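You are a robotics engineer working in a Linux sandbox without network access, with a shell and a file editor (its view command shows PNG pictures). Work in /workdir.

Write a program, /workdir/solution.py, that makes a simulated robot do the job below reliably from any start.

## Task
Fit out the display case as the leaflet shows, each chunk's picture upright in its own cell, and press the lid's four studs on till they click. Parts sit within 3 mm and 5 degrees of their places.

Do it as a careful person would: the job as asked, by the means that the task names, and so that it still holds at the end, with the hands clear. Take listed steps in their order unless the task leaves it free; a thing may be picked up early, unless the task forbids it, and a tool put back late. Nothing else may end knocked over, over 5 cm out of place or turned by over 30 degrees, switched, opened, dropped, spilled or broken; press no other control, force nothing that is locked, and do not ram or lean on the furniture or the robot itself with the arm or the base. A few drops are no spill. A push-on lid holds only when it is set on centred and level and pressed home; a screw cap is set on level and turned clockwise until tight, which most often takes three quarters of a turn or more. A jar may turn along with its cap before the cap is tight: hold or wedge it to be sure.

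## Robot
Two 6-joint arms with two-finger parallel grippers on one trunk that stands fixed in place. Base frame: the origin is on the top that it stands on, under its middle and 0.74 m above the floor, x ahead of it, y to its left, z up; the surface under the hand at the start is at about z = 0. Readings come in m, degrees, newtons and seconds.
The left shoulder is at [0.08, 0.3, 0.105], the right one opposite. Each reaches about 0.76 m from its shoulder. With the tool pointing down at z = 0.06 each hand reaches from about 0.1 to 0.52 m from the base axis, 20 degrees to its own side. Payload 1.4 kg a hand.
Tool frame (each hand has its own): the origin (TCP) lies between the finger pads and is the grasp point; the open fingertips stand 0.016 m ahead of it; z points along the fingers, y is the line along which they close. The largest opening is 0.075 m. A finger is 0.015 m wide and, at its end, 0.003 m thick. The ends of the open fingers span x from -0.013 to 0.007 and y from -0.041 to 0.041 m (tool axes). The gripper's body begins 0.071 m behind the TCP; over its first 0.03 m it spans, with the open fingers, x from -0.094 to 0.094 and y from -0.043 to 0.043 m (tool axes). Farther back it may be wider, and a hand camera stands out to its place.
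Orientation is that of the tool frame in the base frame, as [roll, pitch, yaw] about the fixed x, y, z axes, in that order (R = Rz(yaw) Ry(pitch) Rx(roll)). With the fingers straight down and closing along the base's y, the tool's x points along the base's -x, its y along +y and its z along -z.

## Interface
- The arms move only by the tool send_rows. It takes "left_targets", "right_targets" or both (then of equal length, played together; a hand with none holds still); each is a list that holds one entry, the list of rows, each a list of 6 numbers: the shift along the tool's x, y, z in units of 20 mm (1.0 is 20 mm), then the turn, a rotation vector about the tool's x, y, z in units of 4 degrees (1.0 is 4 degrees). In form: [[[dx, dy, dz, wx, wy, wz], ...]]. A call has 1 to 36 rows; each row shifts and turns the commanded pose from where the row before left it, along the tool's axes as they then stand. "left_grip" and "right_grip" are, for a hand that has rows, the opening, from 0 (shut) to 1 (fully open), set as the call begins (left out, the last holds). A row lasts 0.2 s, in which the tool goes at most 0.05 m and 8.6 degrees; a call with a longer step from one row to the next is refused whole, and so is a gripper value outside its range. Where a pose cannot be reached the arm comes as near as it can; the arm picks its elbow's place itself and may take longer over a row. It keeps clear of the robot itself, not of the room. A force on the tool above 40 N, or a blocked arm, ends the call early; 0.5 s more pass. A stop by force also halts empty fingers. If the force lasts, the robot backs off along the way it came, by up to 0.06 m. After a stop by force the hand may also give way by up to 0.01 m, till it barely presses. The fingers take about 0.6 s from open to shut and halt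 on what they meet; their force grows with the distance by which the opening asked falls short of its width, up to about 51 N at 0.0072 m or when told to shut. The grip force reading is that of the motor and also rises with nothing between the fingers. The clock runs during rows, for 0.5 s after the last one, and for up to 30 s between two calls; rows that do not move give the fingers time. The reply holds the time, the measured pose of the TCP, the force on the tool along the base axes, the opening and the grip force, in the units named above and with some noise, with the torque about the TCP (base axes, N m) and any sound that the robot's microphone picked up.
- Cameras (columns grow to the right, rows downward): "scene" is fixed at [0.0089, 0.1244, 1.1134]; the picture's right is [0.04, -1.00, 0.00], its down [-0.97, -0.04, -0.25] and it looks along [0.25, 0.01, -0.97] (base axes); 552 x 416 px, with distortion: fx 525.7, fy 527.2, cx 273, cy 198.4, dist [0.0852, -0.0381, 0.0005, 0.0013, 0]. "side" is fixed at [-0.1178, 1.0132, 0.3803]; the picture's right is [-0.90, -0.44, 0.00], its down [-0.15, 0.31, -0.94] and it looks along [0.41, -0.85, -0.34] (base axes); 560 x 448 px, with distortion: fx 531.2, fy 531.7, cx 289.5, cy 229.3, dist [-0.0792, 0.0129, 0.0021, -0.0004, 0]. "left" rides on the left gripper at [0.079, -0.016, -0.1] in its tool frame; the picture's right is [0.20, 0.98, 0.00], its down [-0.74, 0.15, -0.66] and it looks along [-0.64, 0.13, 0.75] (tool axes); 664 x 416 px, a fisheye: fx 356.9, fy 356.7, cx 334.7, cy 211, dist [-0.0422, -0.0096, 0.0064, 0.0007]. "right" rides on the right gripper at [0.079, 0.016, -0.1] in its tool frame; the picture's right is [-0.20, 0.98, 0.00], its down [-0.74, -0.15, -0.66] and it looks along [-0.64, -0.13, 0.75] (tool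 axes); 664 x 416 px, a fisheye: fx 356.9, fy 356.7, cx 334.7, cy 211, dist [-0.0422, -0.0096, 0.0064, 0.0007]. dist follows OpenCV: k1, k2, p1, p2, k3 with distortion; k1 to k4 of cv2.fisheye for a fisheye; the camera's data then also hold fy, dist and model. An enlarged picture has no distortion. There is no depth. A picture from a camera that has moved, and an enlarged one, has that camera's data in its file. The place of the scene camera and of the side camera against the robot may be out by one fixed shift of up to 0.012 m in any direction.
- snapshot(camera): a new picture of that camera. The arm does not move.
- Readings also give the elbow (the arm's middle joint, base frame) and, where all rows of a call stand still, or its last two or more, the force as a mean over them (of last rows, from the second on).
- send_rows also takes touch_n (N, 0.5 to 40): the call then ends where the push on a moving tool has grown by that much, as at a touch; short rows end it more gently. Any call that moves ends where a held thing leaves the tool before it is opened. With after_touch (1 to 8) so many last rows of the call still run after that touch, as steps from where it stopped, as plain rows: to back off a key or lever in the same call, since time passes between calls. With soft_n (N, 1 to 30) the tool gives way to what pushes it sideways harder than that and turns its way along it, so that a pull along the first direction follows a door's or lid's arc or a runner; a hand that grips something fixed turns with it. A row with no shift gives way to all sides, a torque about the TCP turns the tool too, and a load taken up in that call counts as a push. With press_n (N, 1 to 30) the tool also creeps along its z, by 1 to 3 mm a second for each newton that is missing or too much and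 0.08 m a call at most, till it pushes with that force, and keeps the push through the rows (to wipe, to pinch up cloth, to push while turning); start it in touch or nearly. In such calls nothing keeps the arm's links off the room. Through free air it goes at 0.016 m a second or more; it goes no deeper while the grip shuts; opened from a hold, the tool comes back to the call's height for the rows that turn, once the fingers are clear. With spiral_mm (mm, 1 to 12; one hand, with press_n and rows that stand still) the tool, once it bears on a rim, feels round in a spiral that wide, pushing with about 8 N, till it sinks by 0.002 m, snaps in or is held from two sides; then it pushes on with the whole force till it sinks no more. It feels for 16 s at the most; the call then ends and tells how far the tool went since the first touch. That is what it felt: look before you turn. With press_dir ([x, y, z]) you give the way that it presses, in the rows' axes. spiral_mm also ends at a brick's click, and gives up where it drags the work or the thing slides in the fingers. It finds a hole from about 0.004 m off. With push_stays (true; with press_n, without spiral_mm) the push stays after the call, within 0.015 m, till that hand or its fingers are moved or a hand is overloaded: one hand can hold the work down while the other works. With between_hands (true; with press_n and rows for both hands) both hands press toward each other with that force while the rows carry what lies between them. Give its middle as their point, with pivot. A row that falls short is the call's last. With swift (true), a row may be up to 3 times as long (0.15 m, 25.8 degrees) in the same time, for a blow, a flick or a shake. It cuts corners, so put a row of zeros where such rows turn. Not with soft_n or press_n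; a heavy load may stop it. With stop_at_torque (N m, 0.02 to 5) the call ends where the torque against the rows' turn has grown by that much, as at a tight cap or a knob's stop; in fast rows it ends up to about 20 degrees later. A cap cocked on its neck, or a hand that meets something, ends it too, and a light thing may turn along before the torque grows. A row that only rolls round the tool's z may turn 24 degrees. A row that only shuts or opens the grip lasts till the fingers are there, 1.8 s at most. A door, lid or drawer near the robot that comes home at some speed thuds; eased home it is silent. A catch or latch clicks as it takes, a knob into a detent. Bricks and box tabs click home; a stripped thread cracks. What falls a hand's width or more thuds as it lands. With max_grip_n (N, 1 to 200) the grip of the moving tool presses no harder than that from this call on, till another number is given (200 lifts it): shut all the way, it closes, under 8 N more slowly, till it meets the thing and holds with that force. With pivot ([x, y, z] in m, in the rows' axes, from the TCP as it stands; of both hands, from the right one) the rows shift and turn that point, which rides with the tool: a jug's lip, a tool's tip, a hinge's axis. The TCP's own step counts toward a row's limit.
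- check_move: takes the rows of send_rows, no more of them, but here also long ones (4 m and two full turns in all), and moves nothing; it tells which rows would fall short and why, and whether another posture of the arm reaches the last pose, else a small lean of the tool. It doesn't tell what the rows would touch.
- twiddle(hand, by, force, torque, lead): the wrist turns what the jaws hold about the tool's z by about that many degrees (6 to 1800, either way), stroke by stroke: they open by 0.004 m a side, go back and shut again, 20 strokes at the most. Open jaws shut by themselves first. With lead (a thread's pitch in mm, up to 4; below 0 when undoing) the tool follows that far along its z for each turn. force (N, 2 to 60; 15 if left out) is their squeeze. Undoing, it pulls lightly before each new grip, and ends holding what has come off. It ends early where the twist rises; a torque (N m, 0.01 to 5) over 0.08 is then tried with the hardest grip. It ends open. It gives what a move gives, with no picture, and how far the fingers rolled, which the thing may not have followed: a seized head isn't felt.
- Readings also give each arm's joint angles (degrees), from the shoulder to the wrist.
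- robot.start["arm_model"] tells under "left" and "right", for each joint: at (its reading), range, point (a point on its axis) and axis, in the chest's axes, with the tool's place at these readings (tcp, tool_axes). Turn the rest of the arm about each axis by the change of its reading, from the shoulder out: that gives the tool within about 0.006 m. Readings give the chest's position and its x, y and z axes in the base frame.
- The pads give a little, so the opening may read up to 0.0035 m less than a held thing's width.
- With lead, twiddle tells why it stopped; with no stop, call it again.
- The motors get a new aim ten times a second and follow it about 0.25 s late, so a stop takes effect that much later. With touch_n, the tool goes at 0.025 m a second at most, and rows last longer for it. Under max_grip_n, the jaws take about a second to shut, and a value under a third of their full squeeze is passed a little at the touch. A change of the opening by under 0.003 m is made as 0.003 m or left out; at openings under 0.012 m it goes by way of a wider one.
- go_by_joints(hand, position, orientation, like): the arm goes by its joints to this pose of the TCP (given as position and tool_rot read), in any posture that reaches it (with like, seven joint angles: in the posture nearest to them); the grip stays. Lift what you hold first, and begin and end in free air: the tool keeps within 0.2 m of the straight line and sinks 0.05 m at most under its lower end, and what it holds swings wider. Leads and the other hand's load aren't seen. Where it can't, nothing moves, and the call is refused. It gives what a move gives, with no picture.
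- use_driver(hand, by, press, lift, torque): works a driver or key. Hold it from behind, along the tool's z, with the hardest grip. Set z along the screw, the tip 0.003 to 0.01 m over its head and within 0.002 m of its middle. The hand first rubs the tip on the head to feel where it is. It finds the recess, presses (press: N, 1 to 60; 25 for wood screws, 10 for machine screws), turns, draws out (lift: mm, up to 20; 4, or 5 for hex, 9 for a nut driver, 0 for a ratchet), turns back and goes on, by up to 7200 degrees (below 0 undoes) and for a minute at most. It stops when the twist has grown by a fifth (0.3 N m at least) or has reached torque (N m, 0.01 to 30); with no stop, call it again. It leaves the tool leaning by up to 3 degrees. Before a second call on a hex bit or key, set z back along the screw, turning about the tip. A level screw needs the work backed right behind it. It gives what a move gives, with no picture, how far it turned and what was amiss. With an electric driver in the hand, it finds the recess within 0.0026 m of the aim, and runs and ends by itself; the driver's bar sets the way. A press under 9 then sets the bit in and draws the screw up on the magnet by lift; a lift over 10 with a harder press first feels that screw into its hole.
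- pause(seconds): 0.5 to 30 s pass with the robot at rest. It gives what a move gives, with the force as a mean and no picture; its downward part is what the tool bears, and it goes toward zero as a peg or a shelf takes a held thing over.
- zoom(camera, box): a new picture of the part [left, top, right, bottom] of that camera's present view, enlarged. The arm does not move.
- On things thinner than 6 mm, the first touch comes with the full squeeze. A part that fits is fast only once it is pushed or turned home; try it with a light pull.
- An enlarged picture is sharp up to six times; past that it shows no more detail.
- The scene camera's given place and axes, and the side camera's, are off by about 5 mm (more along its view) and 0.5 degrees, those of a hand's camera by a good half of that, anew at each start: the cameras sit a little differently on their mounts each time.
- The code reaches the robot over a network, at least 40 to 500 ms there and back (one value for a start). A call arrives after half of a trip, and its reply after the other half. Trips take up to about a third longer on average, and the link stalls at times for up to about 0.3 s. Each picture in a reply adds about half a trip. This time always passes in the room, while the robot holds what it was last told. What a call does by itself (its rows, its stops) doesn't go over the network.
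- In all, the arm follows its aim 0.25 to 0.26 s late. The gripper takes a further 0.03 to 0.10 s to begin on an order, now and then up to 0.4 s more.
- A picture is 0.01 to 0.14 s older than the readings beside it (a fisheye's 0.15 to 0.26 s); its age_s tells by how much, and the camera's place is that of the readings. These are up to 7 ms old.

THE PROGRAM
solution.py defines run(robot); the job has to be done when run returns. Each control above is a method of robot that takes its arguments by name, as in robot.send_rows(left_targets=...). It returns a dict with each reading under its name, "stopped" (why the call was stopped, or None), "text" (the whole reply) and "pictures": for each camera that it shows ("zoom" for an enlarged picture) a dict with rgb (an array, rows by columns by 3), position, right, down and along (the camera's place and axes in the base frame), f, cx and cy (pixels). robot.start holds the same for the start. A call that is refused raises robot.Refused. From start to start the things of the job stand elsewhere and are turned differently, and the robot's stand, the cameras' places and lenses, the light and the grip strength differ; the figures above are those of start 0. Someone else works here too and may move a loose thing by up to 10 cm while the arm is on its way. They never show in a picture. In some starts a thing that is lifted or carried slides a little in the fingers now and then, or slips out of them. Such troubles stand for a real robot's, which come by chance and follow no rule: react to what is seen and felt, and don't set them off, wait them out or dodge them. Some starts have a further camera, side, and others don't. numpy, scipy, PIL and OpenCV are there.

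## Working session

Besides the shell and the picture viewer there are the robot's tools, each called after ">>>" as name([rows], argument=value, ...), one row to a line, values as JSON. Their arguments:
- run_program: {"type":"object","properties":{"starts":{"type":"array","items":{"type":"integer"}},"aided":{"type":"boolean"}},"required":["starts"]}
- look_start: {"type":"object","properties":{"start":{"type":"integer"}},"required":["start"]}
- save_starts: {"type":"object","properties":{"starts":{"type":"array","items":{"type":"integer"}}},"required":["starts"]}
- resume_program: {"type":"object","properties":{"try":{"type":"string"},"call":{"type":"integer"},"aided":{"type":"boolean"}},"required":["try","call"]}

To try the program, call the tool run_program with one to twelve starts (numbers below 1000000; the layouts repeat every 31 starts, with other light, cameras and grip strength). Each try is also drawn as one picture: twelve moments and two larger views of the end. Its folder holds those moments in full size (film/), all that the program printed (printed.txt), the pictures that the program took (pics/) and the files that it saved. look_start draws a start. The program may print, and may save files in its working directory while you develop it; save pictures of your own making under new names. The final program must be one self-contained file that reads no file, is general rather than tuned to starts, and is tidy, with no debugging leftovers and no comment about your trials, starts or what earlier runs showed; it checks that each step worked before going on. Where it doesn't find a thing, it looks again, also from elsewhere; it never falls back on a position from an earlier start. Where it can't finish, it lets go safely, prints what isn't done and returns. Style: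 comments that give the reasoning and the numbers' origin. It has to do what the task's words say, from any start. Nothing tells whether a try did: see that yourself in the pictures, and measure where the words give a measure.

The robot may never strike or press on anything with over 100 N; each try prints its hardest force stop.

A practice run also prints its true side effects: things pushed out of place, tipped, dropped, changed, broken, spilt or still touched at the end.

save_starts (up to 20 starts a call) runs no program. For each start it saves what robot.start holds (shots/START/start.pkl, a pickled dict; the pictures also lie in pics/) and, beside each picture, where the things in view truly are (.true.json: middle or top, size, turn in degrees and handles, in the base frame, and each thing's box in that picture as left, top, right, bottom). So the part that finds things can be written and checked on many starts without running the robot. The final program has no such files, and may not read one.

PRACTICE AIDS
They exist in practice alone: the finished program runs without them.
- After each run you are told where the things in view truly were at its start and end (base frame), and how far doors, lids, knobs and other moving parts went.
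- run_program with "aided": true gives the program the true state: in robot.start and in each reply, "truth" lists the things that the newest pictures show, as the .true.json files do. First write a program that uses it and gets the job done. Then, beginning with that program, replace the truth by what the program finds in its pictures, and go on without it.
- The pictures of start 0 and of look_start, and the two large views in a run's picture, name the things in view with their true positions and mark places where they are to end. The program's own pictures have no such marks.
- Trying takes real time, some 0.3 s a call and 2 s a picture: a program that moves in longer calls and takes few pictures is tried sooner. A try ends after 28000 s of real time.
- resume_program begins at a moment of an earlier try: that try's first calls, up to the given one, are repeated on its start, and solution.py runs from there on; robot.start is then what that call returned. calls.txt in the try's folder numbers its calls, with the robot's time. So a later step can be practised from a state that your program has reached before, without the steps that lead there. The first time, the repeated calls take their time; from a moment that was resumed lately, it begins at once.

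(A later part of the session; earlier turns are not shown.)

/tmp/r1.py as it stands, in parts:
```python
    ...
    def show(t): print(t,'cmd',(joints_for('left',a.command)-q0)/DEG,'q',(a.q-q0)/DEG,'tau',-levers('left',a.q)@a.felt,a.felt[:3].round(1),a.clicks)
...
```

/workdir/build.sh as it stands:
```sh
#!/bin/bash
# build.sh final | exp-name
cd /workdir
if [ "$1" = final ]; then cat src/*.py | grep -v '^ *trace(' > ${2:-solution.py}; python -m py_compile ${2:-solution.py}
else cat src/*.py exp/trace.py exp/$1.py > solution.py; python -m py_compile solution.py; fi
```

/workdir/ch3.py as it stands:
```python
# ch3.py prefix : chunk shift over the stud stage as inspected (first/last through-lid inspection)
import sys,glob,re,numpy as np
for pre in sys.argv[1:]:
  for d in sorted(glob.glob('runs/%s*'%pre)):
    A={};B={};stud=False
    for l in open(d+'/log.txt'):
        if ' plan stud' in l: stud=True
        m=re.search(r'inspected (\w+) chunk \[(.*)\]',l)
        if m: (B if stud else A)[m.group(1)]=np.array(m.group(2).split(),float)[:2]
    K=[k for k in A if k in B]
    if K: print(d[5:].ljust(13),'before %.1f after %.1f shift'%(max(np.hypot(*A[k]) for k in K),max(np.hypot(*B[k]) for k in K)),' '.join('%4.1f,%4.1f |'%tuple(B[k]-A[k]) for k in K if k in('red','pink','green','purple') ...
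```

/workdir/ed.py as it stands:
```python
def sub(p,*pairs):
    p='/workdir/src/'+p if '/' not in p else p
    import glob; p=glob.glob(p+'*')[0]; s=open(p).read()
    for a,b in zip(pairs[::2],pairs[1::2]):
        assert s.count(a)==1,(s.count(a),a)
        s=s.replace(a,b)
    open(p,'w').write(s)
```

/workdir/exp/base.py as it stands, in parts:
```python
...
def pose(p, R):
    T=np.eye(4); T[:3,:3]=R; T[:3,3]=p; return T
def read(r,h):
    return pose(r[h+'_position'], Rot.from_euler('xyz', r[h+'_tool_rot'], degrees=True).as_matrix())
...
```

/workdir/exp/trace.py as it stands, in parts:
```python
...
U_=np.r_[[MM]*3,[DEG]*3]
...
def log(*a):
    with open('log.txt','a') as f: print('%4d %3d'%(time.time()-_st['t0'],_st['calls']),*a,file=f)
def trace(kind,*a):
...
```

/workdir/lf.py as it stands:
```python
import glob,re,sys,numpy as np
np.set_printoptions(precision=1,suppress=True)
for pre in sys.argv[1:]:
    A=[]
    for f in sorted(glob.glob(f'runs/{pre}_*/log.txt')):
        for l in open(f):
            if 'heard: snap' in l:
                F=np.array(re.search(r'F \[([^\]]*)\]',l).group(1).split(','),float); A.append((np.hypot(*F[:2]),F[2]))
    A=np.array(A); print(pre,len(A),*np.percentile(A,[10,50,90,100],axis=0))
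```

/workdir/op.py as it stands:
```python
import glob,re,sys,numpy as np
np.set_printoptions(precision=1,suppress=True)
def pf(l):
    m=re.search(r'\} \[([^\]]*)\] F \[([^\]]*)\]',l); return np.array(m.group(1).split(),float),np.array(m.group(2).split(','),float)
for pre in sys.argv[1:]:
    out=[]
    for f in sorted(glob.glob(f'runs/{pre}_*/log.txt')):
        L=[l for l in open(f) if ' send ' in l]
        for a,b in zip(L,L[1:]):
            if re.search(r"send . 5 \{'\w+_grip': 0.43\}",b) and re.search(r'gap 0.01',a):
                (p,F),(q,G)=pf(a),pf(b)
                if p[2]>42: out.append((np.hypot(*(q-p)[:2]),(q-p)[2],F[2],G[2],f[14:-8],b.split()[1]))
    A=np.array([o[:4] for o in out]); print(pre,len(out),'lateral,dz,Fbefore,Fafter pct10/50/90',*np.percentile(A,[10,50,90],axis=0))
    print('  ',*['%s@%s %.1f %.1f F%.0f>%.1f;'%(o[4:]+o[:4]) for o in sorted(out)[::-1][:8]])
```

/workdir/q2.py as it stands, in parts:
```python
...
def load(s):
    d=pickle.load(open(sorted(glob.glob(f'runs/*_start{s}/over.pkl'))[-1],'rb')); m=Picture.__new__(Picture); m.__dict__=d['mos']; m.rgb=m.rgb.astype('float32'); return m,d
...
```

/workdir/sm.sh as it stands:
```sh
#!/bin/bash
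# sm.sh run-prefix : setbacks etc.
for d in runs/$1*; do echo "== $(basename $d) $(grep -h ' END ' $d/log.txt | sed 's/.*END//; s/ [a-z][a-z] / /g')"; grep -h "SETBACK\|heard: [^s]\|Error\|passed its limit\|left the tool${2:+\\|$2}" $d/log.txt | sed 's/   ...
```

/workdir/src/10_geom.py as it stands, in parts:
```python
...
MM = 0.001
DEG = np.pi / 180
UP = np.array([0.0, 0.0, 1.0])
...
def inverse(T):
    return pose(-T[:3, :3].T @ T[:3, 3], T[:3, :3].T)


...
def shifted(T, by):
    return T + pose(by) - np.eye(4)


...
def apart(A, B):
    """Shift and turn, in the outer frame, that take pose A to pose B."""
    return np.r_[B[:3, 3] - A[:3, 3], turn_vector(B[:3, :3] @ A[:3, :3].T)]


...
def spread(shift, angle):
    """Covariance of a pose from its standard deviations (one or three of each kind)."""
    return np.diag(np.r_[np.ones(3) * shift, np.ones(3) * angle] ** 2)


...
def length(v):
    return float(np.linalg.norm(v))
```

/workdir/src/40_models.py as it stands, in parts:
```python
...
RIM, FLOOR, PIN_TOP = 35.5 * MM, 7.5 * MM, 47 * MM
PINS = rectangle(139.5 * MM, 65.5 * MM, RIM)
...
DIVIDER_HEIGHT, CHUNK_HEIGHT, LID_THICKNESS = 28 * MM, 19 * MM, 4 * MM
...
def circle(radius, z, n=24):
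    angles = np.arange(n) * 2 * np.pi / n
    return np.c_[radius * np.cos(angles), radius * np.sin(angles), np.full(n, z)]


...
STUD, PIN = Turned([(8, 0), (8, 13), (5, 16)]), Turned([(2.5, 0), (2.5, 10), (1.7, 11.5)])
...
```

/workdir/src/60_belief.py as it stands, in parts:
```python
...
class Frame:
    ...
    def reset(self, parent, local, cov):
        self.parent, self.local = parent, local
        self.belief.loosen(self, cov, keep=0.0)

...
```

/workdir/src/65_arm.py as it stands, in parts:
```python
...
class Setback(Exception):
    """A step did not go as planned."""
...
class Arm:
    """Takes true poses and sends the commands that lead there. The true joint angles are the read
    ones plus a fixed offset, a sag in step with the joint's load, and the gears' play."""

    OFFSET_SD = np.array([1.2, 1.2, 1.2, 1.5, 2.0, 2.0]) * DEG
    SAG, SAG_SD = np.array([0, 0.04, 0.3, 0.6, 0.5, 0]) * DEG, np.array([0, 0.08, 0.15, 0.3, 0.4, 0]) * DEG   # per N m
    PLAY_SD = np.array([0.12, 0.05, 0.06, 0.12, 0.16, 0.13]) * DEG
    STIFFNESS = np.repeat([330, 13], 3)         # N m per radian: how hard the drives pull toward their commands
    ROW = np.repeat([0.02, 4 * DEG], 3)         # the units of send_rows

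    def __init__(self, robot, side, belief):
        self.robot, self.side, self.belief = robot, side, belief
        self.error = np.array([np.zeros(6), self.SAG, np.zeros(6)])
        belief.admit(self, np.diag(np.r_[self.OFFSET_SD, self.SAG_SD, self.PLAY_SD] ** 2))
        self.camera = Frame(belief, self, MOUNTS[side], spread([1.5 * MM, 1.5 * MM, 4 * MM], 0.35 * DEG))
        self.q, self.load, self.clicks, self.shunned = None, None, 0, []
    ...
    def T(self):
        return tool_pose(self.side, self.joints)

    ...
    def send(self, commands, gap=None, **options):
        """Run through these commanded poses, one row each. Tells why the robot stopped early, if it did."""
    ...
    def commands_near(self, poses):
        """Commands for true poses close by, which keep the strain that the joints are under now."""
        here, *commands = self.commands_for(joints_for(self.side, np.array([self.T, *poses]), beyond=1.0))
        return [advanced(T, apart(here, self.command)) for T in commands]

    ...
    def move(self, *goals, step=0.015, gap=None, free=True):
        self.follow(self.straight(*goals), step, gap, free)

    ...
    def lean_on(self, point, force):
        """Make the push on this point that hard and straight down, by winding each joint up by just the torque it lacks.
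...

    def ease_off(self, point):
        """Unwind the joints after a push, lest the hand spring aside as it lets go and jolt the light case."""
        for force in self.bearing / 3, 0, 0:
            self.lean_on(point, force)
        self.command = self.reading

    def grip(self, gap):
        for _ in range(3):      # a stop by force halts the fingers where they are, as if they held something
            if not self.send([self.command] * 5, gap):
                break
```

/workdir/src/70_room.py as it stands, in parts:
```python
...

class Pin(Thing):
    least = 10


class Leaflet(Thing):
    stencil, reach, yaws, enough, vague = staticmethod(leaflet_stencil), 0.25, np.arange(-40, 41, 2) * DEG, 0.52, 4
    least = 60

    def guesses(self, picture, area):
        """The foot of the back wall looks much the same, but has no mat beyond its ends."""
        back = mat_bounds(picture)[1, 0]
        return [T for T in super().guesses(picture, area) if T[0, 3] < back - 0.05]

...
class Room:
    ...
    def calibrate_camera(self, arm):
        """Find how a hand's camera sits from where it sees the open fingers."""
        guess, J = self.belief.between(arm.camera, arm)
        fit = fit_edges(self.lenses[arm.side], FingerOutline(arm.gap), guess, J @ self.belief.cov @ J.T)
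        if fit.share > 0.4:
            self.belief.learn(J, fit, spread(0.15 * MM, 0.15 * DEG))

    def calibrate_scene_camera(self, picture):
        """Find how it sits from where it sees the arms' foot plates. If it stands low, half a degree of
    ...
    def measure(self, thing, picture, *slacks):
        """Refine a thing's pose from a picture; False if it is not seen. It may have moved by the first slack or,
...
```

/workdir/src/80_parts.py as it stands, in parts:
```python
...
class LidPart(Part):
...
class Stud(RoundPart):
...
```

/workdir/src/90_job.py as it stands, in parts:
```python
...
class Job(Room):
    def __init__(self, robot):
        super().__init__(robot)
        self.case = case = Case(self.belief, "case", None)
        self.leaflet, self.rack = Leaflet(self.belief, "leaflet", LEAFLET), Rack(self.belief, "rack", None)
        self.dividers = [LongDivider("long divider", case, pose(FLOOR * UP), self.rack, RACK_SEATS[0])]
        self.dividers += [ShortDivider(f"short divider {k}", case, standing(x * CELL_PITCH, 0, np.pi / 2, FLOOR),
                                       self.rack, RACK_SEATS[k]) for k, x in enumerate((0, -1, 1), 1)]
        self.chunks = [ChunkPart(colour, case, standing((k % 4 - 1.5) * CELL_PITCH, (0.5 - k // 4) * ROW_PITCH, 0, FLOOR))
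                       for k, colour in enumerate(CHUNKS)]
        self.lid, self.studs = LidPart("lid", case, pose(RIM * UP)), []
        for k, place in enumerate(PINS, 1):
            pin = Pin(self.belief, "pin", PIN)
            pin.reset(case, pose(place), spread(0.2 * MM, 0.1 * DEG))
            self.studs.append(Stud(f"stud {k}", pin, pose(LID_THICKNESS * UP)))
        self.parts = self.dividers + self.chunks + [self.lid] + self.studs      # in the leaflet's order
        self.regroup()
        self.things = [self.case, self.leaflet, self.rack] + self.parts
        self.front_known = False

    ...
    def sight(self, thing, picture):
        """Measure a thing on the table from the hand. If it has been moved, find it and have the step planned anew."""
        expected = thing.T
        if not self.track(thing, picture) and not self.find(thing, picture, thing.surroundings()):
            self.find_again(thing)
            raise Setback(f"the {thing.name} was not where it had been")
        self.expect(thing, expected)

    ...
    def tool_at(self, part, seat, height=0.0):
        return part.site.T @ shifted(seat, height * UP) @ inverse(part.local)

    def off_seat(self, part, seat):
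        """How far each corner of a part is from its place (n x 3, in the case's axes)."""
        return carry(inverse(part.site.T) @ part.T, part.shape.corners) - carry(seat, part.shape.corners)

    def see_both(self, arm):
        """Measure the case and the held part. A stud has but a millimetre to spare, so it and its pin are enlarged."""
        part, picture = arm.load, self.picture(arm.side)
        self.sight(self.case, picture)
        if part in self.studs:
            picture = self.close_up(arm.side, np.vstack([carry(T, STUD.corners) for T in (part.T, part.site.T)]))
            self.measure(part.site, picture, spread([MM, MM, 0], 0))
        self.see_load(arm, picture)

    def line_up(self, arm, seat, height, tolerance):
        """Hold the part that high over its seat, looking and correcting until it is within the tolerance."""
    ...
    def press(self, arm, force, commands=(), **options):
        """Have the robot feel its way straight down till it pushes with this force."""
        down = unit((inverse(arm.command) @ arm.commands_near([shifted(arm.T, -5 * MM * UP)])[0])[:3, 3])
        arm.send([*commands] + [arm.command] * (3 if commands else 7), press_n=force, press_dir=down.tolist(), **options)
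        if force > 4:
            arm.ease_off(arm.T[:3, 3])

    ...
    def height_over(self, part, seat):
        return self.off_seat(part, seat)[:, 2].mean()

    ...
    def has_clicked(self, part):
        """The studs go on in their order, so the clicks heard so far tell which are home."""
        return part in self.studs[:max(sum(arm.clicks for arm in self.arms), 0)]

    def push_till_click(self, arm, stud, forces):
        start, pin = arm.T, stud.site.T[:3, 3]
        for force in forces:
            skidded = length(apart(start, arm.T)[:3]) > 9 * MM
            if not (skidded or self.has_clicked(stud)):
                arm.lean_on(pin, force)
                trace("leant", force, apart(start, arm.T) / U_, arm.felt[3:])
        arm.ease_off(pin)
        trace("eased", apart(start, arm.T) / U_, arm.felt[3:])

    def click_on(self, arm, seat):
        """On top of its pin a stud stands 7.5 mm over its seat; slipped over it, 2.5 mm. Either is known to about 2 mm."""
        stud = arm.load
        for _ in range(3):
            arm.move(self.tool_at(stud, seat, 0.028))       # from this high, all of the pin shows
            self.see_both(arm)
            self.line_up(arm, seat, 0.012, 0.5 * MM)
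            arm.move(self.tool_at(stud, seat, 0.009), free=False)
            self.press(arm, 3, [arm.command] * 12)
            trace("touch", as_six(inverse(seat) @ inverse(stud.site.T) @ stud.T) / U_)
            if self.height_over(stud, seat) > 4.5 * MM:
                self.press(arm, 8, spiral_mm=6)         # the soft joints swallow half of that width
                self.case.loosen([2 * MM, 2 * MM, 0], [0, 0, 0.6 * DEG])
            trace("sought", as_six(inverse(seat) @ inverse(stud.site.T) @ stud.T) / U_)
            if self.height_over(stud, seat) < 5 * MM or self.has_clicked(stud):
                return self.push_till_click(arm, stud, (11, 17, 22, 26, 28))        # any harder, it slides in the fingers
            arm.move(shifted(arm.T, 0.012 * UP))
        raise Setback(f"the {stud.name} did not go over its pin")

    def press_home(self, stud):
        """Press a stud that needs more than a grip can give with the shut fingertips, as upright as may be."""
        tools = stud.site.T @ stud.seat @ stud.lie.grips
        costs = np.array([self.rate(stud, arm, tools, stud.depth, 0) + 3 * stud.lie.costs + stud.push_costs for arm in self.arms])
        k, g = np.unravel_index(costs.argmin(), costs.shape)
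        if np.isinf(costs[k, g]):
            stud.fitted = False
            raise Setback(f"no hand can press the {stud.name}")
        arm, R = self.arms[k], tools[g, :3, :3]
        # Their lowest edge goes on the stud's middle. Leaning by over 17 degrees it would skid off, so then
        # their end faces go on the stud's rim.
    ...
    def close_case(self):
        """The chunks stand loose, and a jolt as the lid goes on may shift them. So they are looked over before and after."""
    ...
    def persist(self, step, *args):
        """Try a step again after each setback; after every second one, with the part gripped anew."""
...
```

```bash
cd /workdir && export OMP_NUM_THREADS=1 PYTHONPATH=.:$PYTHONPATH && cp -r src src_bak62 && python - <<'E'
from ed import sub
s=open('src/90_job.py').read()
a=s.index('    def push_till_click'); b=s.index('    def press_home')
s=s[:a]+'''    def push_till_click(self, arm, stud, forces):
        start, pin = arm.T, stud.site.T[:3, 3]
        for force in forces:
            skidded = length(apart(start, arm.T)[:3]) > 9 * MM
            if not (skidded or self.has_clicked(stud)):
                arm.lean_on(pin, force)
                trace("leant", force, apart(start, arm.T) / U_, arm.felt[3:])
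        if arm.bearing > 28:        # easing off begins with a last little push
            arm.lean_on(pin, 22)
        arm.ease_off()
        trace("eased", apart(start, arm.T) / U_, arm.felt[3:])

    def slip_on(self, arm, seat, radius):
        """Set a stud down at its pin, and then round about, till it slips over it and so stands 5 mm lower than on top.
        It is lifted in between, since rubbing it about would drag the case from under the loose chunks."""
        stud, top, drift = arm.load, PIN_JUT, np.zeros(3)
        arm.move(self.tool_at(stud, seat, 0.028))
        self.see_both(arm)
        eye = (inverse(stud.site.T) @ arm.camera.T)[:3, 3]
        for k, aside in enumerate([0, 0, *circle(radius, 0, round(4.5 * radius / MM))]):
            # If the pin's top is met higher than it seemed to be, it lies nearer along the camera's line of sight.
            aim = aside + (top - PIN_JUT) * eye / eye[2]
            self.line_up(arm, shifted(seat, aim - drift), PIN_JUT + 4.5 * MM, 0.5 * MM)
            arm.move(self.tool_at(stud, shifted(seat, aim - drift), PIN_JUT + 1.5 * MM), free=False)
            self.press(arm, 3, [arm.command] * 12)
            off = self.off_seat(stud, seat).mean(0)
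            trace("touch", off / MM, "aim", aim / MM, k)
            if off[2] < top - 3 * MM or self.has_clicked(stud):
                return True
            top = max(top, off[2]) if k else off[2]
            drift += (off - aim) * [1, 1, 0] / (k + 1)      # the wrist's friction makes the hand come down askew
        return False

    def click_on(self, arm, seat):
        if not any(self.slip_on(arm, seat, radius * MM) for radius in (1.3, 2.4)):
            raise Setback(f"the {arm.load.name} did not go over its pin")
        self.push_till_click(arm, arm.load, (11, 17, 22, 26, 28))       # any harder, it slides in the fingers

'''+s[b:]
open('src/90_job.py','w').write(s)
sub('90','''            arm.ease_off(arm.T[:3, 3])''','''            arm.ease_off()''',
'''        self.lid, self.studs = LidPart("lid", case, pose(RIM * UP)), []
        for k, place in enumerate(PINS, 1):
            pin = Pin(self.belief, "pin", PIN)
            pin.reset(case, pose(place), spread(0.2 * MM, 0.1 * DEG))
            self.studs.append(Stud(f"stud {k}", pin, pose(LID_THICKNESS * UP)))
''','''        self.lid = LidPart("lid", case, pose(RIM * UP))
        self.studs = [Stud(f"stud {k}", Pin(case, place), pose(LID_THICKNESS * UP)) for k, place in enumerate(PINS, 1)]
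''',
'''            self.measure(part.site, picture, spread([MM, MM, 0], 0))
''','''            if self.height_over(part, part.seat) > 0.02:        # any lower, the stud hides the pin's top
                part.site.forget()
                self.measure(part.site, picture, spread([MM, MM, 0], 0))
''')
sub('70','''class Pin(Thing):
    least = 10
''','''class Pin(Thing):
    least = 40

    def __init__(self, case, place):
        super().__init__(case.belief, "pin", PIN)
        self.parent, self.place = case, pose(place)
        self.forget()

    def forget(self):
        """Believe it to be where it belongs on the case, whatever earlier pictures seemed to show."""
        self.reset(self.parent, self.place, spread(0.2 * MM, 0.1 * DEG))
''')
s=open('src/65_arm.py').read()
a=s.index('    def ease_off'); b=s.index('    def grip')
s=s[:a]+'''    def ease_off(self):
        """A firm push winds the soft joints up, so that the hand would spring aside as it lets go and jolt
        the light case. At a stop by touch, the robot takes that strain off them."""
        self.send(self.commands_near([shifted(self.T, -k * MM * UP) for k in range(1, 13)]), touch_n=0.5)

'''+s[b:]
s=s.replace('np.repeat([330, 13], 3) ','np.repeat([330, 20], 3) ')
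open('src/65_arm.py','w').write(s)
E
grep -n "LID_THICKNESS" src/40_models.py; sed -n 1,16p src/40_models.py; cat exp/e15.py; cat exp/e5.py
```

```text
9:DIVIDER_HEIGHT, CHUNK_HEIGHT, LID_THICKNESS = 28 * MM, 19 * MM, 4 * MM
110:        super().__init__([sheet, (box((-9, 9), (-9, 9), (4, 23)), BRASS)], [loop(rectangle(0.149, 0.075, LID_THICKNESS))])
# ---------------------------------------------------------------- the things of the job
# Sizes are measured from enlarged pictures. Each thing's origin lies under its middle.
# The case's x runs along its length, and its nameplate faces -y.

RIM, FLOOR, PIN_TOP = 35.5 * MM, 7.5 * MM, 47 * MM
PINS = rectangle(139.5 * MM, 65.5 * MM, RIM)
CELL_PITCH, ROW_PITCH = 68 * MM, 62 * MM
SLOT_SIDES = (-71.4, -64.6, -3.4, 3.4, 64.6, 71.4)      # mm; the same for the case's slots and the long divider's notches
DIVIDER_HEIGHT, CHUNK_HEIGHT, LID_THICKNESS = 28 * MM, 19 * MM, 4 * MM
RACK_SEATS = [pose((0, -32 * MM * k, 4.5 * MM)) for k in range(4)]      # the long divider's first


def box(x, y, z):
    """Corners of a block given in millimetres."""
    return block(x, y, z) * MM

# lid cycles
import traceback
_close=Job.close_case
def close_case(self):
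    for v in range(4):
        log('CYCLE',v)
        self.persist(self.lift_lid); _close(self)
        if time.time()-_st['t0']>2700: break
Job.close_case=close_case
LIMIT=4500
import traceback
_run=run
def verdict(robot):
    T=robot.snapshot(camera='scene').get('truth') or []
    c=[t for t in T if t['name'].startswith('disp')]
    if not c: return log('END no case in view')
    C=standing(*c[0]['centre'][:2],c[0]['yaw']*DEG); out=[]
    for k,col in enumerate(CHUNKS):
        for t in T:
            if t['name'].startswith(col):
                d=carry(inverse(C),np.array(t['centre']))[:2]-[(k%4-1.5)*CELL_PITCH,(0.5-k//4)*ROW_PITCH]
                out.append('%s %.1f/%d'%(col[:2],length(d)/MM,(t['yaw']-c[0]['yaw']+180)%360-180))
    log('END',*out)
def run(robot):
    try: _run(robot); verdict(robot); log('DONE')
    except Exception: log(traceback.format_exc())
import traceback
_run=run
def verdict(robot):
    T=robot.snapshot(camera='scene').get('truth') or []
    c=[t for t in T if t['name'].startswith('disp')]
    if not c: return log('END no case in view')
    C=standing(*c[0]['centre'][:2],c[0]['yaw']*DEG); out=[]
    for k,col in enumerate(CHUNKS):
        for t in T:
            if t['name'].startswith(col):
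                d=carry(inverse(C),np.array(t['centre']))[:2]-[(k%4-1.5)*CELL_PITCH,(0.5-k//4)*ROW_PITCH]
                out.append('%s %.1f/%d'%(col[:2],length(d)/MM,(t['yaw']-c[0]['yaw']+180)%360-180))
    log('END',*out)
def run(robot):
    try: _run(robot); verdict(robot); log('DONE')
    except Exception: log(traceback.format_exc())
```

```bash
cd /workdir && export OMP_NUM_THREADS=1 PYTHONPATH=.:$PYTHONPATH && python - <<'E'
from ed import sub
sub('40','''RACK_SEATS = [pose''','''PIN_JUT = PIN_TOP - RIM - LID_THICKNESS         # how far a pin stands out of the lid
RACK_SEATS = [pose''')
E
cat > exp/e16.py <<'E'
# two chunks, lid, studs; the pins of studs 2 and 4 are misbelieved
def work(self):
    self.calibrate_scene_camera(self.lenses["scene"])
    for arm in self.arms: self.calibrate_camera(arm)
    self.persist(self.survey); self.persist(self.find_front)
    self.chunks=[self.chunks[0],self.chunks[7]]
    for part in self.chunks: self.persist(self.install, part)
    self.close_case()
    for stud in self.studs: self.persist(self.install, stud)
    self.persist(self.inspect_chunks)
    self.parts=self.chunks+[self.lid]+self.studs
Job.work=work
_see=Job.see_both
def see_both(self,arm):
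    _see(self,arm); p=arm.load
    if p in self.studs[1::2] and self.height_over(p,p.seat)>0.02:
        a=1000*self.robot.start['left_position'][0]+self.studs.index(p)
        p.site.local=shifted(p.site.local,1.8*MM*np.array([np.cos(a),np.sin(a),0])); log('BIAS',1.8*np.array([np.cos(a),np.sin(a)]))
Job.see_both=see_both
E
cat exp/e5.py >> exp/e16.py; ./build.sh e16
```

```text
(no output)
```

>>> run_program(starts=[117,122,131,132,137,138,139,140], aided=true)

```text
start 117: the program ran to its end; ended at 624 s after 348 calls; force stops 0; side effects: none; picture: runs/063_start117/film.png
truly, at the start (base frame, m): display case middle [0.333, -0.023, 0.024], turned 99.0 degrees; long divider middle [0.371, 0.352, 0.019], turned -88.0 degrees; short divider middle [0.275, 0.349, 0.019], turned -88.0 degrees; short divider middle [0.307, 0.35, 0.019], turned -88.0 degrees; short divider middle [0.339, 0.351, 0.019], turned -88.0 degrees; red painted chunk middle [0.49, -0.141, 0.01], turned 46.0 degrees; yellow painted chunk middle [0.376, -0.223, 0.01], turned 151.0 degrees; blue painted chunk middle [0.318, -0.421, 0.01], turned -19.0 degrees; pink painted chunk middle [0.176, -0.061, 0.01], turned 156.0 degrees; green painted chunk middle [0.17, -0.219, 0.01], turned 119.0 degrees; black painted chunk middle [0.261, -0.528, 0.01], turned 112.0 degrees; orange painted chunk middle [0.391, -0.565, 0.01], turned -131.0 degrees; purple painted chunk middle [0.211, -0.384, 0.01], turned -154.0 degrees; clear lid middle [0.509, -0.366, 0.012], turned 84.0 degrees; press stud middle [0.084, 0.091, 0.008], turned 161.0 degrees; press stud middle [0.255, 0.228, 0.008], turned -10.0 degrees
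truly, at the end (base frame, m): display case middle [0.333, -0.023, 0.024], turned 99.0 degrees; long divider middle [0.371, 0.352, 0.019], turned -88.0 degrees; short divider middle [0.275, 0.349, 0.019], turned -88.0 degrees; short divider middle [0.307, 0.35, 0.019], turned -88.0 degrees; short divider middle [0.339, 0.351, 0.019], turned -88.0 degrees; red painted chunk middle [0.316, -0.13, 0.018], turned 99.0 degrees; yellow painted chunk middle [0.376, -0.223, 0.01], turned 151.0 degrees; blue painted chunk middle [0.318, -0.421, 0.01], turned -19.0 degrees; pink painted chunk middle [0.176, -0.061, 0.01], turned 156.0 degrees; green painted chunk middle [0.17, -0.219, 0.01], turned 119.0 degrees; black painted chunk middle [0.261, -0.528, 0.01], turned 112.0 degrees; orange painted chunk middle [0.391, -0.565, 0.01], turned -131.0 degrees; purple painted chunk middle [0.348, 0.082, 0.018], turned 98.0 degrees; clear lid middle [0.332, -0.023, 0.048], turned 99.0 degrees; press stud middle [0.289, -0.17, 0.048], turned -26.0 degrees; press stud middle [0.248, 0.105, 0.048], turned 88.0 degrees
The display case is fitted out and its studs have clicked.

start 122: the program ran to its end; ended at 614 s after 300 calls; force stops 0; side effects: none; picture: runs/063_start122/film.png
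truly, at the start (base frame, m): display case middle [0.351, 0.208, 0.024], turned -87.0 degrees; long divider middle [0.425, 0.555, 0.019], turned -95.0 degrees; short divider middle [0.329, 0.564, 0.019], turned -95.0 degrees; short divider middle [0.361, 0.561, 0.019], turned -95.0 degrees; short divider middle [0.393, 0.558, 0.019], turned -95.0 degrees; red painted chunk middle [0.451, -0.232, 0.01], turned 151.0 degrees; yellow painted chunk middle [0.215, 0.075, 0.01], turned -155.0 degrees; blue painted chunk middle [0.167, -0.106, 0.01], turned -9.0 degrees; pink painted chunk middle [0.475, 0.151, 0.01], turned 6.0 degrees; green painted chunk middle [0.148, -0.176, 0.01], turned -111.0 degrees; black painted chunk middle [0.205, -0.291, 0.01], turned -19.0 degrees; orange painted chunk middle [0.298, -0.275, 0.01], turned 60.0 degrees; purple painted chunk middle [0.328, -0.077, 0.01], turned -139.0 degrees; clear lid middle [0.556, -0.083, 0.012], turned -10.0 degrees; press stud middle [0.365, 0.444, 0.008], turned 167.0 degrees; press stud middle [0.245, 0.332, 0.008], turned -23.0 degrees
truly, at the end (base frame, m): display case middle [0.352, 0.209, 0.024], turned -87.0 degrees; long divider middle [0.425, 0.555, 0.019], turned -95.0 degrees; short divider middle [0.329, 0.564, 0.019], turned -95.0 degrees; short divider middle [0.361, 0.561, 0.019], turned -95.0 degrees; short divider middle [0.393, 0.558, 0.019], turned -95.0 degrees; red painted chunk middle [0.376, 0.311, 0.018], turned -89.0 degrees; yellow painted chunk middle [0.215, 0.075, 0.01], turned -155.0 degrees; blue painted chunk middle [0.167, -0.106, 0.01], turned -9.0 degrees; pink painted chunk middle [0.475, 0.151, 0.01], turned 6.0 degrees; green painted chunk middle [0.148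, -0.176, 0.01], turned -111.0 degrees; black painted chunk middle [0.205, -0.291, 0.01], turned -19.0 degrees; orange painted chunk middle [0.298, -0.275, 0.01], turned 60.0 degrees; purple painted chunk middle [0.326, 0.105, 0.018], turned -86.0 degrees; clear lid middle [0.352, 0.209, 0.048], turned 93.0 degrees; press stud middle [0.279, 0.344, 0.048], turned 170.0 degrees; press stud middle [0.409, 0.351, 0.048], turned -21.0 degrees
The display case is fitted out and its studs have clicked.

start 131: the program ran to its end; ended at 594 s after 364 calls; force stops 0; side effects: none; picture: runs/063_start131/film.png
truly, at the start (base frame, m): display case middle [0.348, 0.169, 0.024], turned -94.0 degrees; long divider middle [0.221, 0.484, 0.019], turned -100.0 degrees; short divider middle [0.126, 0.5, 0.019], turned -100.0 degrees; short divider middle [0.158, 0.495, 0.019], turned -100.0 degrees; short divider middle [0.189, 0.489, 0.019], turned -100.0 degrees; red painted chunk middle [0.311, -0.186, 0.01], turned -4.0 degrees; yellow painted chunk middle [0.132, -0.041, 0.01], turned -69.0 degrees; blue painted chunk middle [0.206, -0.11, 0.01], turned 154.0 degrees; pink painted chunk middle [0.372, -0.208, 0.01], turned -61.0 degrees; green painted chunk middle [0.481, 0.054, 0.01], turned -34.0 degrees; black painted chunk middle [0.482, 0.216, 0.01], turned -120.0 degrees; orange painted chunk middle [0.364, -0.064, 0.01], turned 119.0 degrees; purple painted chunk middle [0.229, -0.036, 0.01], turned -69.0 degrees; clear lid middle [0.581, -0.163, 0.012], turned 65.0 degrees; press stud middle [0.44, 0.464, 0.008], turned 92.0 degrees; press stud middle [0.428, 0.381, 0.008], turned 123.0 degrees
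truly, at the end (base frame, m): display case middle [0.348, 0.169, 0.024], turned -94.0 degrees; long divider middle [0.221, 0.484, 0.019], turned -100.0 degrees; short divider middle [0.126, 0.5, 0.019], turned -100.0 degrees; short divider middle [0.158, 0.495, 0.019], turned -100.0 degrees; short divider middle [0.189, 0.489, 0.019], turned -100.0 degrees; red painted chunk middle [0.387, 0.27, 0.018], turned -94.0 degrees; yellow painted chunk middle [0.132, -0.041, 0.01], turned -69.0 degrees; blue painted chunk middle [0.206, -0.11, 0.01], turned 154.0 degrees; pink painted chunk middle [0.372, -0.208, 0.01], turned -61.0 degrees; green painted chunk middle [0.481, 0.054, 0.01], turned -34.0 degrees; black painted chunk middle [0.482, 0.216, 0.01], turned -120.0 degrees; orange painted chunk middle [0.364, -0.064, 0.01], turned 119.0 degrees; purple painted chunk middle [0.308, 0.07, 0.018], turned -94.0 degrees; clear lid middle [0.347, 0.169, 0.048], turned 86.0 degrees; press stud middle [0.402, 0.026, 0.048], turned 59.0 degrees; press stud middle [0.423, 0.303, 0.048], turned 120.0 degrees
The display case is fitted out and its studs have clicked.

start 132: the program ran to its end; ended at 473 s after 250 calls; force stops 0; side effects: none; picture: runs/063_start132/film.png
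truly, at the start (base frame, m): display case middle [0.338, 0.201, 0.024], turned -90.0 degrees; long divider middle [0.334, 0.554, 0.019], turned -70.0 degrees; short divider middle [0.244, 0.521, 0.019], turned -70.0 degrees; short divider middle [0.274, 0.532, 0.019], turned -70.0 degrees; short divider middle [0.304, 0.543, 0.019], turned -70.0 degrees; red painted chunk middle [0.278, -0.027, 0.01], turned -176.0 degrees; yellow painted chunk middle [0.182, -0.066, 0.01], turned -63.0 degrees; blue painted chunk middle [0.202, -0.229, 0.01], turned -69.0 degrees; pink painted chunk middle [0.485, 0.194, 0.01], turned -31.0 degrees; green painted chunk middle [0.09, -0.126, 0.01], turned -171.0 degrees; black painted chunk middle [0.131, 0.022, 0.01], turned 58.0 degrees; orange painted chunk middle [0.258, -0.176, 0.01], turned -7.0 degrees; purple painted chunk middle [0.452, 0.114, 0.01], turned 70.0 degrees; clear lid middle [0.505, -0.2, 0.012], turned 51.0 degrees; press stud middle [0.495, 0.47, 0.008], turned 134.0 degrees; press stud middle [0.17, 0.471, 0.008], turned 130.0 degrees
truly, at the end (base frame, m): display case middle [0.338, 0.201, 0.024], turned -90.0 degrees; long divider middle [0.334, 0.554, 0.019], turned -70.0 degrees; short divider middle [0.244, 0.521, 0.019], turned -70.0 degrees; short divider middle [0.274, 0.532, 0.019], turned -70.0 degrees; short divider middle [0.304, 0.543, 0.019], turned -70.0 degrees; red painted chunk middle [0.369, 0.304, 0.018], turned -89.0 degrees; yellow painted chunk middle [0.182, -0.066, 0.01], turned -63.0 degrees; blue painted chunk middle [0.202, -0.229, 0.01], turned -69.0 degrees; pink painted chunk middle [0.485, 0.194, 0.01], turned -31.0 degrees; green painted chunk middle [0.09, -0.126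, 0.01], turned -171.0 degrees; black painted chunk middle [0.131, 0.022, 0.01], turned 58.0 degrees; orange painted chunk middle [0.258, -0.176, 0.01], turned -7.0 degrees; purple painted chunk middle [0.309, 0.099, 0.018], turned -90.0 degrees; clear lid middle [0.391, -0.211, 0.012], turned 89.0 degrees; press stud middle [0.495, 0.47, 0.008], turned 134.0 degrees; press stud middle [0.17, 0.471, 0.008], turned 130.0 degrees
Giving up: the fingers missed the lid.
Not fitted: long divider, short divider 1, short divider 2, short divider 3, yellow chunk, blue chunk, pink chunk, green chunk, black chunk, orange chunk, lid, stud 1, stud 2, stud 3, stud 4

start 137: the program ran to its end; ended at 560 s after 256 calls; force stops 0; side effects: none; picture: runs/063_start137/film.png
truly, at the start (base frame, m): display case middle [0.343, 0.207, 0.024], turned -88.0 degrees; long divider middle [0.369, 0.514, 0.019], turned -101.0 degrees; short divider middle [0.275, 0.532, 0.019], turned -101.0 degrees; short divider middle [0.306, 0.526, 0.019], turned -101.0 degrees; short divider middle [0.337, 0.52, 0.019], turned -101.0 degrees; red painted chunk middle [0.151, -0.252, 0.01], turned -113.0 degrees; yellow painted chunk middle [0.221, 0.032, 0.01], turned -150.0 degrees; blue painted chunk middle [0.401, -0.007, 0.01], turned 36.0 degrees; pink painted chunk middle [0.323, -0.002, 0.01], turned -105.0 degrees; green painted chunk middle [0.302, -0.293, 0.01], turned 9.0 degrees; black painted chunk middle [0.455, 0.058, 0.01], turned -8.0 degrees; orange painted chunk middle [0.219, -0.197, 0.01], turned 34.0 degrees; purple painted chunk middle [0.16, 0.217, 0.01], turned 88.0 degrees; clear lid middle [0.485, -0.135, 0.012], turned -3.0 degrees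; press stud middle [0.486, 0.375, 0.008], turned 109.0 degrees; press stud middle [0.452, 0.282, 0.008], turned 49.0 degrees
truly, at the end (base frame, m): display case middle [0.343, 0.207, 0.024], turned -88.0 degrees; long divider middle [0.369, 0.514, 0.019], turned -101.0 degrees; short divider middle [0.275, 0.532, 0.019], turned -101.0 degrees; short divider middle [0.306, 0.526, 0.019], turned -101.0 degrees; short divider middle [0.337, 0.52, 0.019], turned -101.0 degrees; red painted chunk middle [0.369, 0.31, 0.018], turned -88.0 degrees; yellow painted chunk middle [0.221, 0.032, 0.01], turned -150.0 degrees; blue painted chunk middle [0.401, -0.007, 0.01], turned 36.0 degrees; pink painted chunk middle [0.323, -0.002, 0.01], turned -105.0 degrees; green painted chunk middle [0.307, -0.293, 0.01], turned 9.0 degrees; black painted chunk middle [0.455, 0.058, 0.01], turned -8.0 degrees; orange painted chunk middle [0.219, -0.197, 0.01], turned 34.0 degrees; purple painted chunk middle [0.316, 0.105, 0.018], turned -88.0 degrees; clear lid middle [0.32, -0.295, 0.03], turned 33.0 degrees; press stud middle [0.486, 0.375, 0.008], turned 109.0 degrees; press stud middle [0.452, 0.282, 0.008], turned 49.0 degrees
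Giving up: the case was not where it had been.
Not fitted: long divider, short divider 1, short divider 2, short divider 3, yellow chunk, blue chunk, pink chunk, green chunk, black chunk, orange chunk, lid, stud 1, stud 2, stud 3, stud 4

start 138: the program ran to its end; ended at 534 s after 309 calls; force stops 0; side effects: none; picture: runs/063_start138/film.png
truly, at the start (base frame, m): display case middle [0.272, 0.114, 0.024], turned -171.0 degrees; long divider middle [0.344, 0.558, 0.019], turned -100.0 degrees; short divider middle [0.249, 0.575, 0.019], turned -100.0 degrees; short divider middle [0.281, 0.569, 0.019], turned -100.0 degrees; short divider middle [0.312, 0.564, 0.019], turned -100.0 degrees; red painted chunk middle [0.116, -0.187, 0.01], turned 157.0 degrees; yellow painted chunk middle [0.325, -0.289, 0.01], turned -47.0 degrees; blue painted chunk middle [0.288, -0.071, 0.01], turned 102.0 degrees; pink painted chunk middle [0.182, -0.135, 0.01], turned 158.0 degrees; green painted chunk middle [0.153, -0.283, 0.01], turned -39.0 degrees; black painted chunk middle [0.277, -0.126, 0.01], turned -93.0 degrees; orange painted chunk middle [0.204, -0.044, 0.01], turned 148.0 degrees; purple painted chunk middle [0.259, 0.29, 0.01], turned -89.0 degrees; clear lid middle [0.546, -0.145, 0.012], turned 155.0 degrees; press stud middle [0.325, 0.315, 0.008], turned -9.0 degrees; press stud middle [0.425, 0.266, 0.008], turned -1.0 degrees
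truly, at the end (base frame, m): display case middle [0.272, 0.114, 0.024], turned -171.0 degrees; long divider middle [0.344, 0.558, 0.019], turned -100.0 degrees; short divider middle [0.249, 0.575, 0.019], turned -100.0 degrees; short divider middle [0.281, 0.569, 0.019], turned -100.0 degrees; short divider middle [0.312, 0.564, 0.019], turned -100.0 degrees; red painted chunk middle [0.377, 0.098, 0.018], turned -172.0 degrees; yellow painted chunk middle [0.325, -0.289, 0.01], turned -47.0 degrees; blue painted chunk middle [0.288, -0.071, 0.01], turned 102.0 degrees; pink painted chunk middle [0.182, -0.135, 0.01], turned 158.0 degrees; green painted chunk middle [0.153, -0.283, 0.01], turned -39.0 degrees; black painted chunk middle [0.277, -0.126, 0.01], turned -93.0 degrees; orange painted chunk middle [0.204, -0.044, 0.01], turned 148.0 degrees; purple painted chunk middle [0.166, 0.129, 0.018], turned -172.0 degrees; clear lid middle [0.271, 0.113, 0.048], turned -171.0 degrees; press stud middle [0.419, 0.07, 0.048], turned -75.0 degrees; press stud middle [0.125, 0.157, 0.048], turned -67.0 degrees
The display case is fitted out and its studs have clicked.

start 139: the program ran to its end; ended at 542 s after 291 calls; force stops 0; side effects: none; picture: runs/063_start139/film.png
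truly, at the start (base frame, m): display case middle [0.34, 0.2, 0.024], turned -90.0 degrees; long divider middle [0.45, 0.526, 0.019], turned -101.0 degrees; short divider middle [0.356, 0.545, 0.019], turned -101.0 degrees; short divider middle [0.387, 0.539, 0.019], turned -101.0 degrees; short divider middle [0.419, 0.533, 0.019], turned -101.0 degrees; red painted chunk middle [0.315, -0.134, 0.01], turned 93.0 degrees; yellow painted chunk middle [0.334, -0.36, 0.01], turned -108.0 degrees; blue painted chunk middle [0.12, 0.083, 0.01], turned -125.0 degrees; pink painted chunk middle [0.459, 0.124, 0.01], turned 147.0 degrees; green painted chunk middle [0.274, -0.287, 0.01], turned 130.0 degrees; black painted chunk middle [0.099, 0.159, 0.01], turned -60.0 degrees; orange painted chunk middle [0.308, -0.016, 0.01], turned -162.0 degrees; purple painted chunk middle [0.464, 0.222, 0.01], turned 122.0 degrees; clear lid middle [0.529, -0.13, 0.012], turned -29.0 degrees; press stud middle [0.248, 0.653, 0.008], turned 52.0 degrees; press stud middle [0.456, 0.325, 0.008], turned 77.0 degrees
truly, at the end (base frame, m): display case middle [0.34, 0.2, 0.024], turned -90.0 degrees; long divider middle [0.45, 0.526, 0.019], turned -101.0 degrees; short divider middle [0.356, 0.545, 0.019], turned -101.0 degrees; short divider middle [0.387, 0.539, 0.019], turned -101.0 degrees; short divider middle [0.419, 0.533, 0.019], turned -101.0 degrees; red painted chunk middle [0.372, 0.301, 0.018], turned -91.0 degrees; yellow painted chunk middle [0.334, -0.36, 0.01], turned -108.0 degrees; blue painted chunk middle [0.12, 0.083, 0.01], turned -125.0 degrees; pink painted chunk middle [0.459, 0.124, 0.01], turned 147.0 degrees; green painted chunk middle [0.274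, -0.287, 0.01], turned 130.0 degrees; black painted chunk middle [0.099, 0.159, 0.01], turned -60.0 degrees; orange painted chunk middle [0.308, -0.016, 0.01], turned -162.0 degrees; purple painted chunk middle [0.309, 0.098, 0.018], turned -90.0 degrees; clear lid middle [0.341, 0.2, 0.048], turned 90.0 degrees; press stud middle [0.405, 0.339, 0.048], turned 7.0 degrees; press stud middle [0.405, 0.061, 0.048], turned 16.0 degrees
The display case is fitted out and its studs have clicked.

start 140: the program ran to its end; ended at 735 s after 399 calls; force stops 0; side effects: none; picture: runs/063_start140/film.png
truly, at the start (base frame, m): display case middle [0.266, -0.027, 0.024], turned -179.0 degrees; long divider middle [0.376, 0.216, 0.019], turned -91.0 degrees; short divider middle [0.28, 0.217, 0.019], turned -91.0 degrees; short divider middle [0.312, 0.216, 0.019], turned -91.0 degrees; short divider middle [0.344, 0.216, 0.019], turned -91.0 degrees; red painted chunk middle [0.38, -0.613, 0.01], turned -104.0 degrees; yellow painted chunk middle [0.288, -0.147, 0.01], turned 125.0 degrees; blue painted chunk middle [0.17, -0.274, 0.01], turned 176.0 degrees; pink painted chunk middle [0.166, -0.185, 0.01], turned 72.0 degrees; green painted chunk middle [0.368, -0.265, 0.01], turned -38.0 degrees; black painted chunk middle [0.296, -0.262, 0.01], turned 158.0 degrees; orange painted chunk middle [0.355, -0.48, 0.01], turned 33.0 degrees; purple painted chunk middle [0.465, -0.177, 0.01], turned -52.0 degrees; clear lid middle [0.572, -0.546, 0.012], turned 70.0 degrees; press stud middle [0.222, 0.323, 0.008], turned -2.0 degrees; press stud middle [0.429, 0.207, 0.008], turned 154.0 degrees
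truly, at the end (base frame, m): display case middle [0.266, -0.027, 0.024], turned -179.0 degrees; long divider middle [0.376, 0.216, 0.019], turned -91.0 degrees; short divider middle [0.28, 0.217, 0.019], turned -91.0 degrees; short divider middle [0.312, 0.216, 0.019], turned -91.0 degrees; short divider middle [0.344, 0.216, 0.019], turned -91.0 degrees; red painted chunk middle [0.368, -0.057, 0.018], turned -179.0 degrees; yellow painted chunk middle [0.288, -0.147, 0.01], turned 125.0 degrees; blue painted chunk middle [0.17, -0.274, 0.01], turned 176.0 degrees; pink painted chunk middle [0.166, -0.185, 0.01], turned 72.0 degrees; green painted chunk middle [0.368, -0.265, 0.01], turned -38.0 degrees; black painted chunk middle [0.296, -0.262, 0.01], turned 158.0 degrees; orange painted chunk middle [0.355, -0.48, 0.01], turned 33.0 degrees; purple painted chunk middle [0.163, 0.003, 0.018], turned -180.0 degrees; clear lid middle [0.267, -0.026, 0.048], turned -179.0 degrees; press stud middle [0.126, 0.037, 0.048], turned 0.0 degrees; press stud middle [0.128, -0.093, 0.048], turned -158.0 degrees
The display case is fitted out and its studs have clicked.
```

```bash
cd /workdir && export OMP_NUM_THREADS=1 PYTHONPATH=.:$PYTHONPATH && ./sm.sh 063 | sed 's/^\(== [^ ]*\) .*/\1/' && python ch3.py 063 && python op.py 063 && python lf.py 052 062 063; for d in runs/063*; do echo $d; grep -h " touch \|plan stud\|thumb\|JOLT" $d/log.txt | awk '/plan stud/{s=1} s' | sed 's/  */ /g; s/.*plan stud \(.\).*tilt \([-0-9]*\).*/\n S\1 t\2/; s/.* touch \(\[[^]]*\]\).*/\1/' | tr '\n' ' ' | sed 's/ S/\nS/g' | cut -c1-400; echo; done
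```

```text
== 063_start117
== 063_start122
 195 58 SETBACK#1 the red chunk was not where it had been @ place fetch take_up take sight_part sight expect
== 063_start131
== 063_start132
 321 127 SETBACK#1 the lid did not go down over its pins @ place lay_on
 336 135 SETBACK#2 the case was not where it had been @ place lay_on line_up see_both see_both sight
 338 136 SETBACK#3 there is no spot to put the lid on @ set_aside
 366 148 SETBACK#4 the case was not where it had been @ place lay_on see_both see_both sight
 370 149 SETBACK#5 there is no spot to put the lid on @ set_aside
 398 160 SETBACK#6 the case was not where it had been @ place lay_on see_both see_both sight
 401 161 SETBACK#7 there is no spot to put the lid on @ set_aside
 426 171 SETBACK#8 the case was not where it had been @ place lay_on see_both see_both sight
 429 172 SETBACK#9 there is no spot to put the lid on @ set_aside
 466 187 SETBACK#10 the case was not where it had been @ place lay_on see_both see_both sight
 491 203 SETBACK#11 the fingers missed the lid @ place fetch take_up take
== 063_start137
 353 142 SETBACK#1 the case was not where it had been @ place lay_on line_up see_both see_both sight
 405 161 SETBACK#3 there is no spot to put the lid on @ set_aside
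 452 179 SETBACK#4 the case was not where it had been @ place lay_on line_up see_both see_both sight
 454 180 SETBACK#5 there is no spot to put the lid on @ set_aside
 504 199 SETBACK#6 the case was not where it had been @ place lay_on line_up see_both see_both sight
 506 200 SETBACK#7 there is no spot to put the lid on @ set_aside
 524 208 SETBACK#8 the case was not where it had been @ place lay_on line_up see_both see_both sight
 527 209 SETBACK#9 there is no spot to put the lid on @ set_aside
 544 217 SETBACK#10 the case was not where it had been @ place lay_on line_up see_both see_both sight
 546 218 SETBACK#11 there is no spot to put the lid on @ set_aside
 558 224 SETBACK#12 the case was not where it had been @ place lay_on line_up see_both see_both sight
 561 225 SETBACK#13 there is no spot to put the lid on @ set_aside
== 063_start138
 131 32 SETBACK#1 the left arm was held up @ place fetch take_up take move follow
== 063_start139
 309 122 SETBACK#1 the fingers missed the lid @ place fetch take_up take
 311 124 SETBACK#2 the lid was not where it had been @ place fetch take_up take sight_part sight expect
== 063_start140
063_start117  before 2.0 after 1.8 shift  0.0,-0.2 | -0.2, 0.0 | max 0.3
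063_start122  before 1.1 after 1.8 shift  0.3,-0.6 |  0.6,-0.3 | max 0.7
063_start131  before 1.8 after 1.5 shift  0.3,-0.1 | -0.2,-0.1 | max 0.3
063_start138  before 0.9 after 1.5 shift -0.2,-0.1 |  0.6,-0.4 | max 0.7
063_start139  before 1.6 after 1.3 shift -0.3, 0.3 |  0.6,-0.2 | max 0.7
063_start140  before 0.7 after 1.4 shift  1.1,-0.1 | -0.4, 0.0 | max 1.1
063 24 lateral,dz,Fbefore,Fafter pct10/50/90 [ 0.2 -1.5  2.3  0. ] [ 0.5 -0.7  4.   0.6] [1.4 0.3 5.6 1.4]
   117@327 2.0 -0.7 F2>0.2; 139@184 1.6 -2.2 F5>0.7; 138@290 1.4 -1.6 F11>1.9; 139@246 1.2 -0.9 F4>0.6; 140@268 1.2 -0.4 F3>3.4; 140@310 1.2 -1.1 F1>0.8; 117@174 1.1 -0.9 F6>1.1; 122@291 0.7 0.6 F4>-0.1;
052 41 [ 2.5 16.4] [ 3.7 18.8] [ 5.5 23.5] [ 8.6 25.9]
062 49 [ 0.4 18.1] [ 1. 20.] [ 1.7 23.3] [ 3.  24.7]
063 24 [ 0.4 19.1] [ 0.8 20.3] [ 1.2 21.9] [ 1.8 22.2]
runs/063_start117
 
S1 t10 [ 0.22 -0.38 2.35]  
S2 t20 [-0.03 1.77 2.59]  
S3 t10 [-0.45 0.59 6.47] [ 0.78 -0.18 0.59]  
S4 t5  
S4 t10 [1. 1.32 6.64] [ 0.21 -0.11 6.72] [0.43 0.44 6.93] [-1. 0.31 6.81] [-0.13 1.42 6.92] [-1.76 0.86 6.84] [-1.2 -1.38 1.06] 

runs/063_start122
 
S1 t10 [-0.15 -0.6 2.12]  
S2 t10 [-0.29 -0.27 7.3 ] [ 0.98 -0.8 1.7 ]  
S3 t10 [ 0.21 -0.39 1.65]  576 245 JOLT {dis[1,1],pur[2,0],cle[1,1],st-+[0,1]}  
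S4 t10 [-0.2 -0.4 9.82] [-0.3 3.01 4.35] 

runs/063_start131
 
S1 t10 [ 0.27 -0.52 2.9 ]  
S2 t10 [-0.1 -0.52 7.43] [ 0.1 -0.71 7.89] [0.64 0.79 1.87]  
S3 t10 [-0.09 -0.03 1.55]  
S4 t5  
S4 t10 [-0.47 0.08 8.81] [-1.29 -1.13 8.77] [ 0.02 -0.91 8.88] [0.25 0.72 8.4 ] [-0.45 0.18 8.16] [-3.87 -1.54 8.59] [-1.07 -1.04 8.34] [-0.59 -1.54 8.32] [-0.02 -1.47 8.35] [-2.31 0.27 2.69] 

runs/063_start132

runs/063_start137

runs/063_start138
 
S1 t10 [ 0.12 -0.66 2.22]  
S2 t10 [ 0.84 -0.25 7.31] [-1.55 -0.01 7.27] [2.24 0.23 7.27] [ 0.25 -0.19 7.27] [-0.73 0.96 1.96]  
S3 t10 [0.07 0.13 1.54]  
S4 t10 [-0.96 -0.42 2.75] 

runs/063_start139
 
S1 t10 [-0.78 -0.27 2.11]  
S2 t10 [-0.29 -1.4 1.91]  
S3 t10 [ 0.33 -0.13 2.48]  
S4 t10 [0.53 0.82 3.49] 

runs/063_start140
 
S1 t5 [ 0.26 -0.77 9.6 ] [ 2.49 -0.14 2.9 ]  
S2 t10 [1.12 0.69 7.3 ] [0.32 0. 7.64] [ 0.12 -0.15 7.47] [-0.45 0.7 7.57] [-0.65 -0.14 7.56] [-1.45 -0.52 7.27] [-0.94 -1.3 7.62] [ 0.83 -1.88 7.69] [-0.31 -0.38 7.73] [0.95 0.91 2.23]  
S3 t10 [ 1.56 -0.86 7.69] [-0.29 0.54 2.5 ]  
S4 t10 [ 0.14 -1.73 7.24] [0.69 1.08 7.25] [1.1 0.11 7.37] [1.36 1.19 7.08] [-1.5 1.53 7.11] [-1.92 0.09 1.75] 
```

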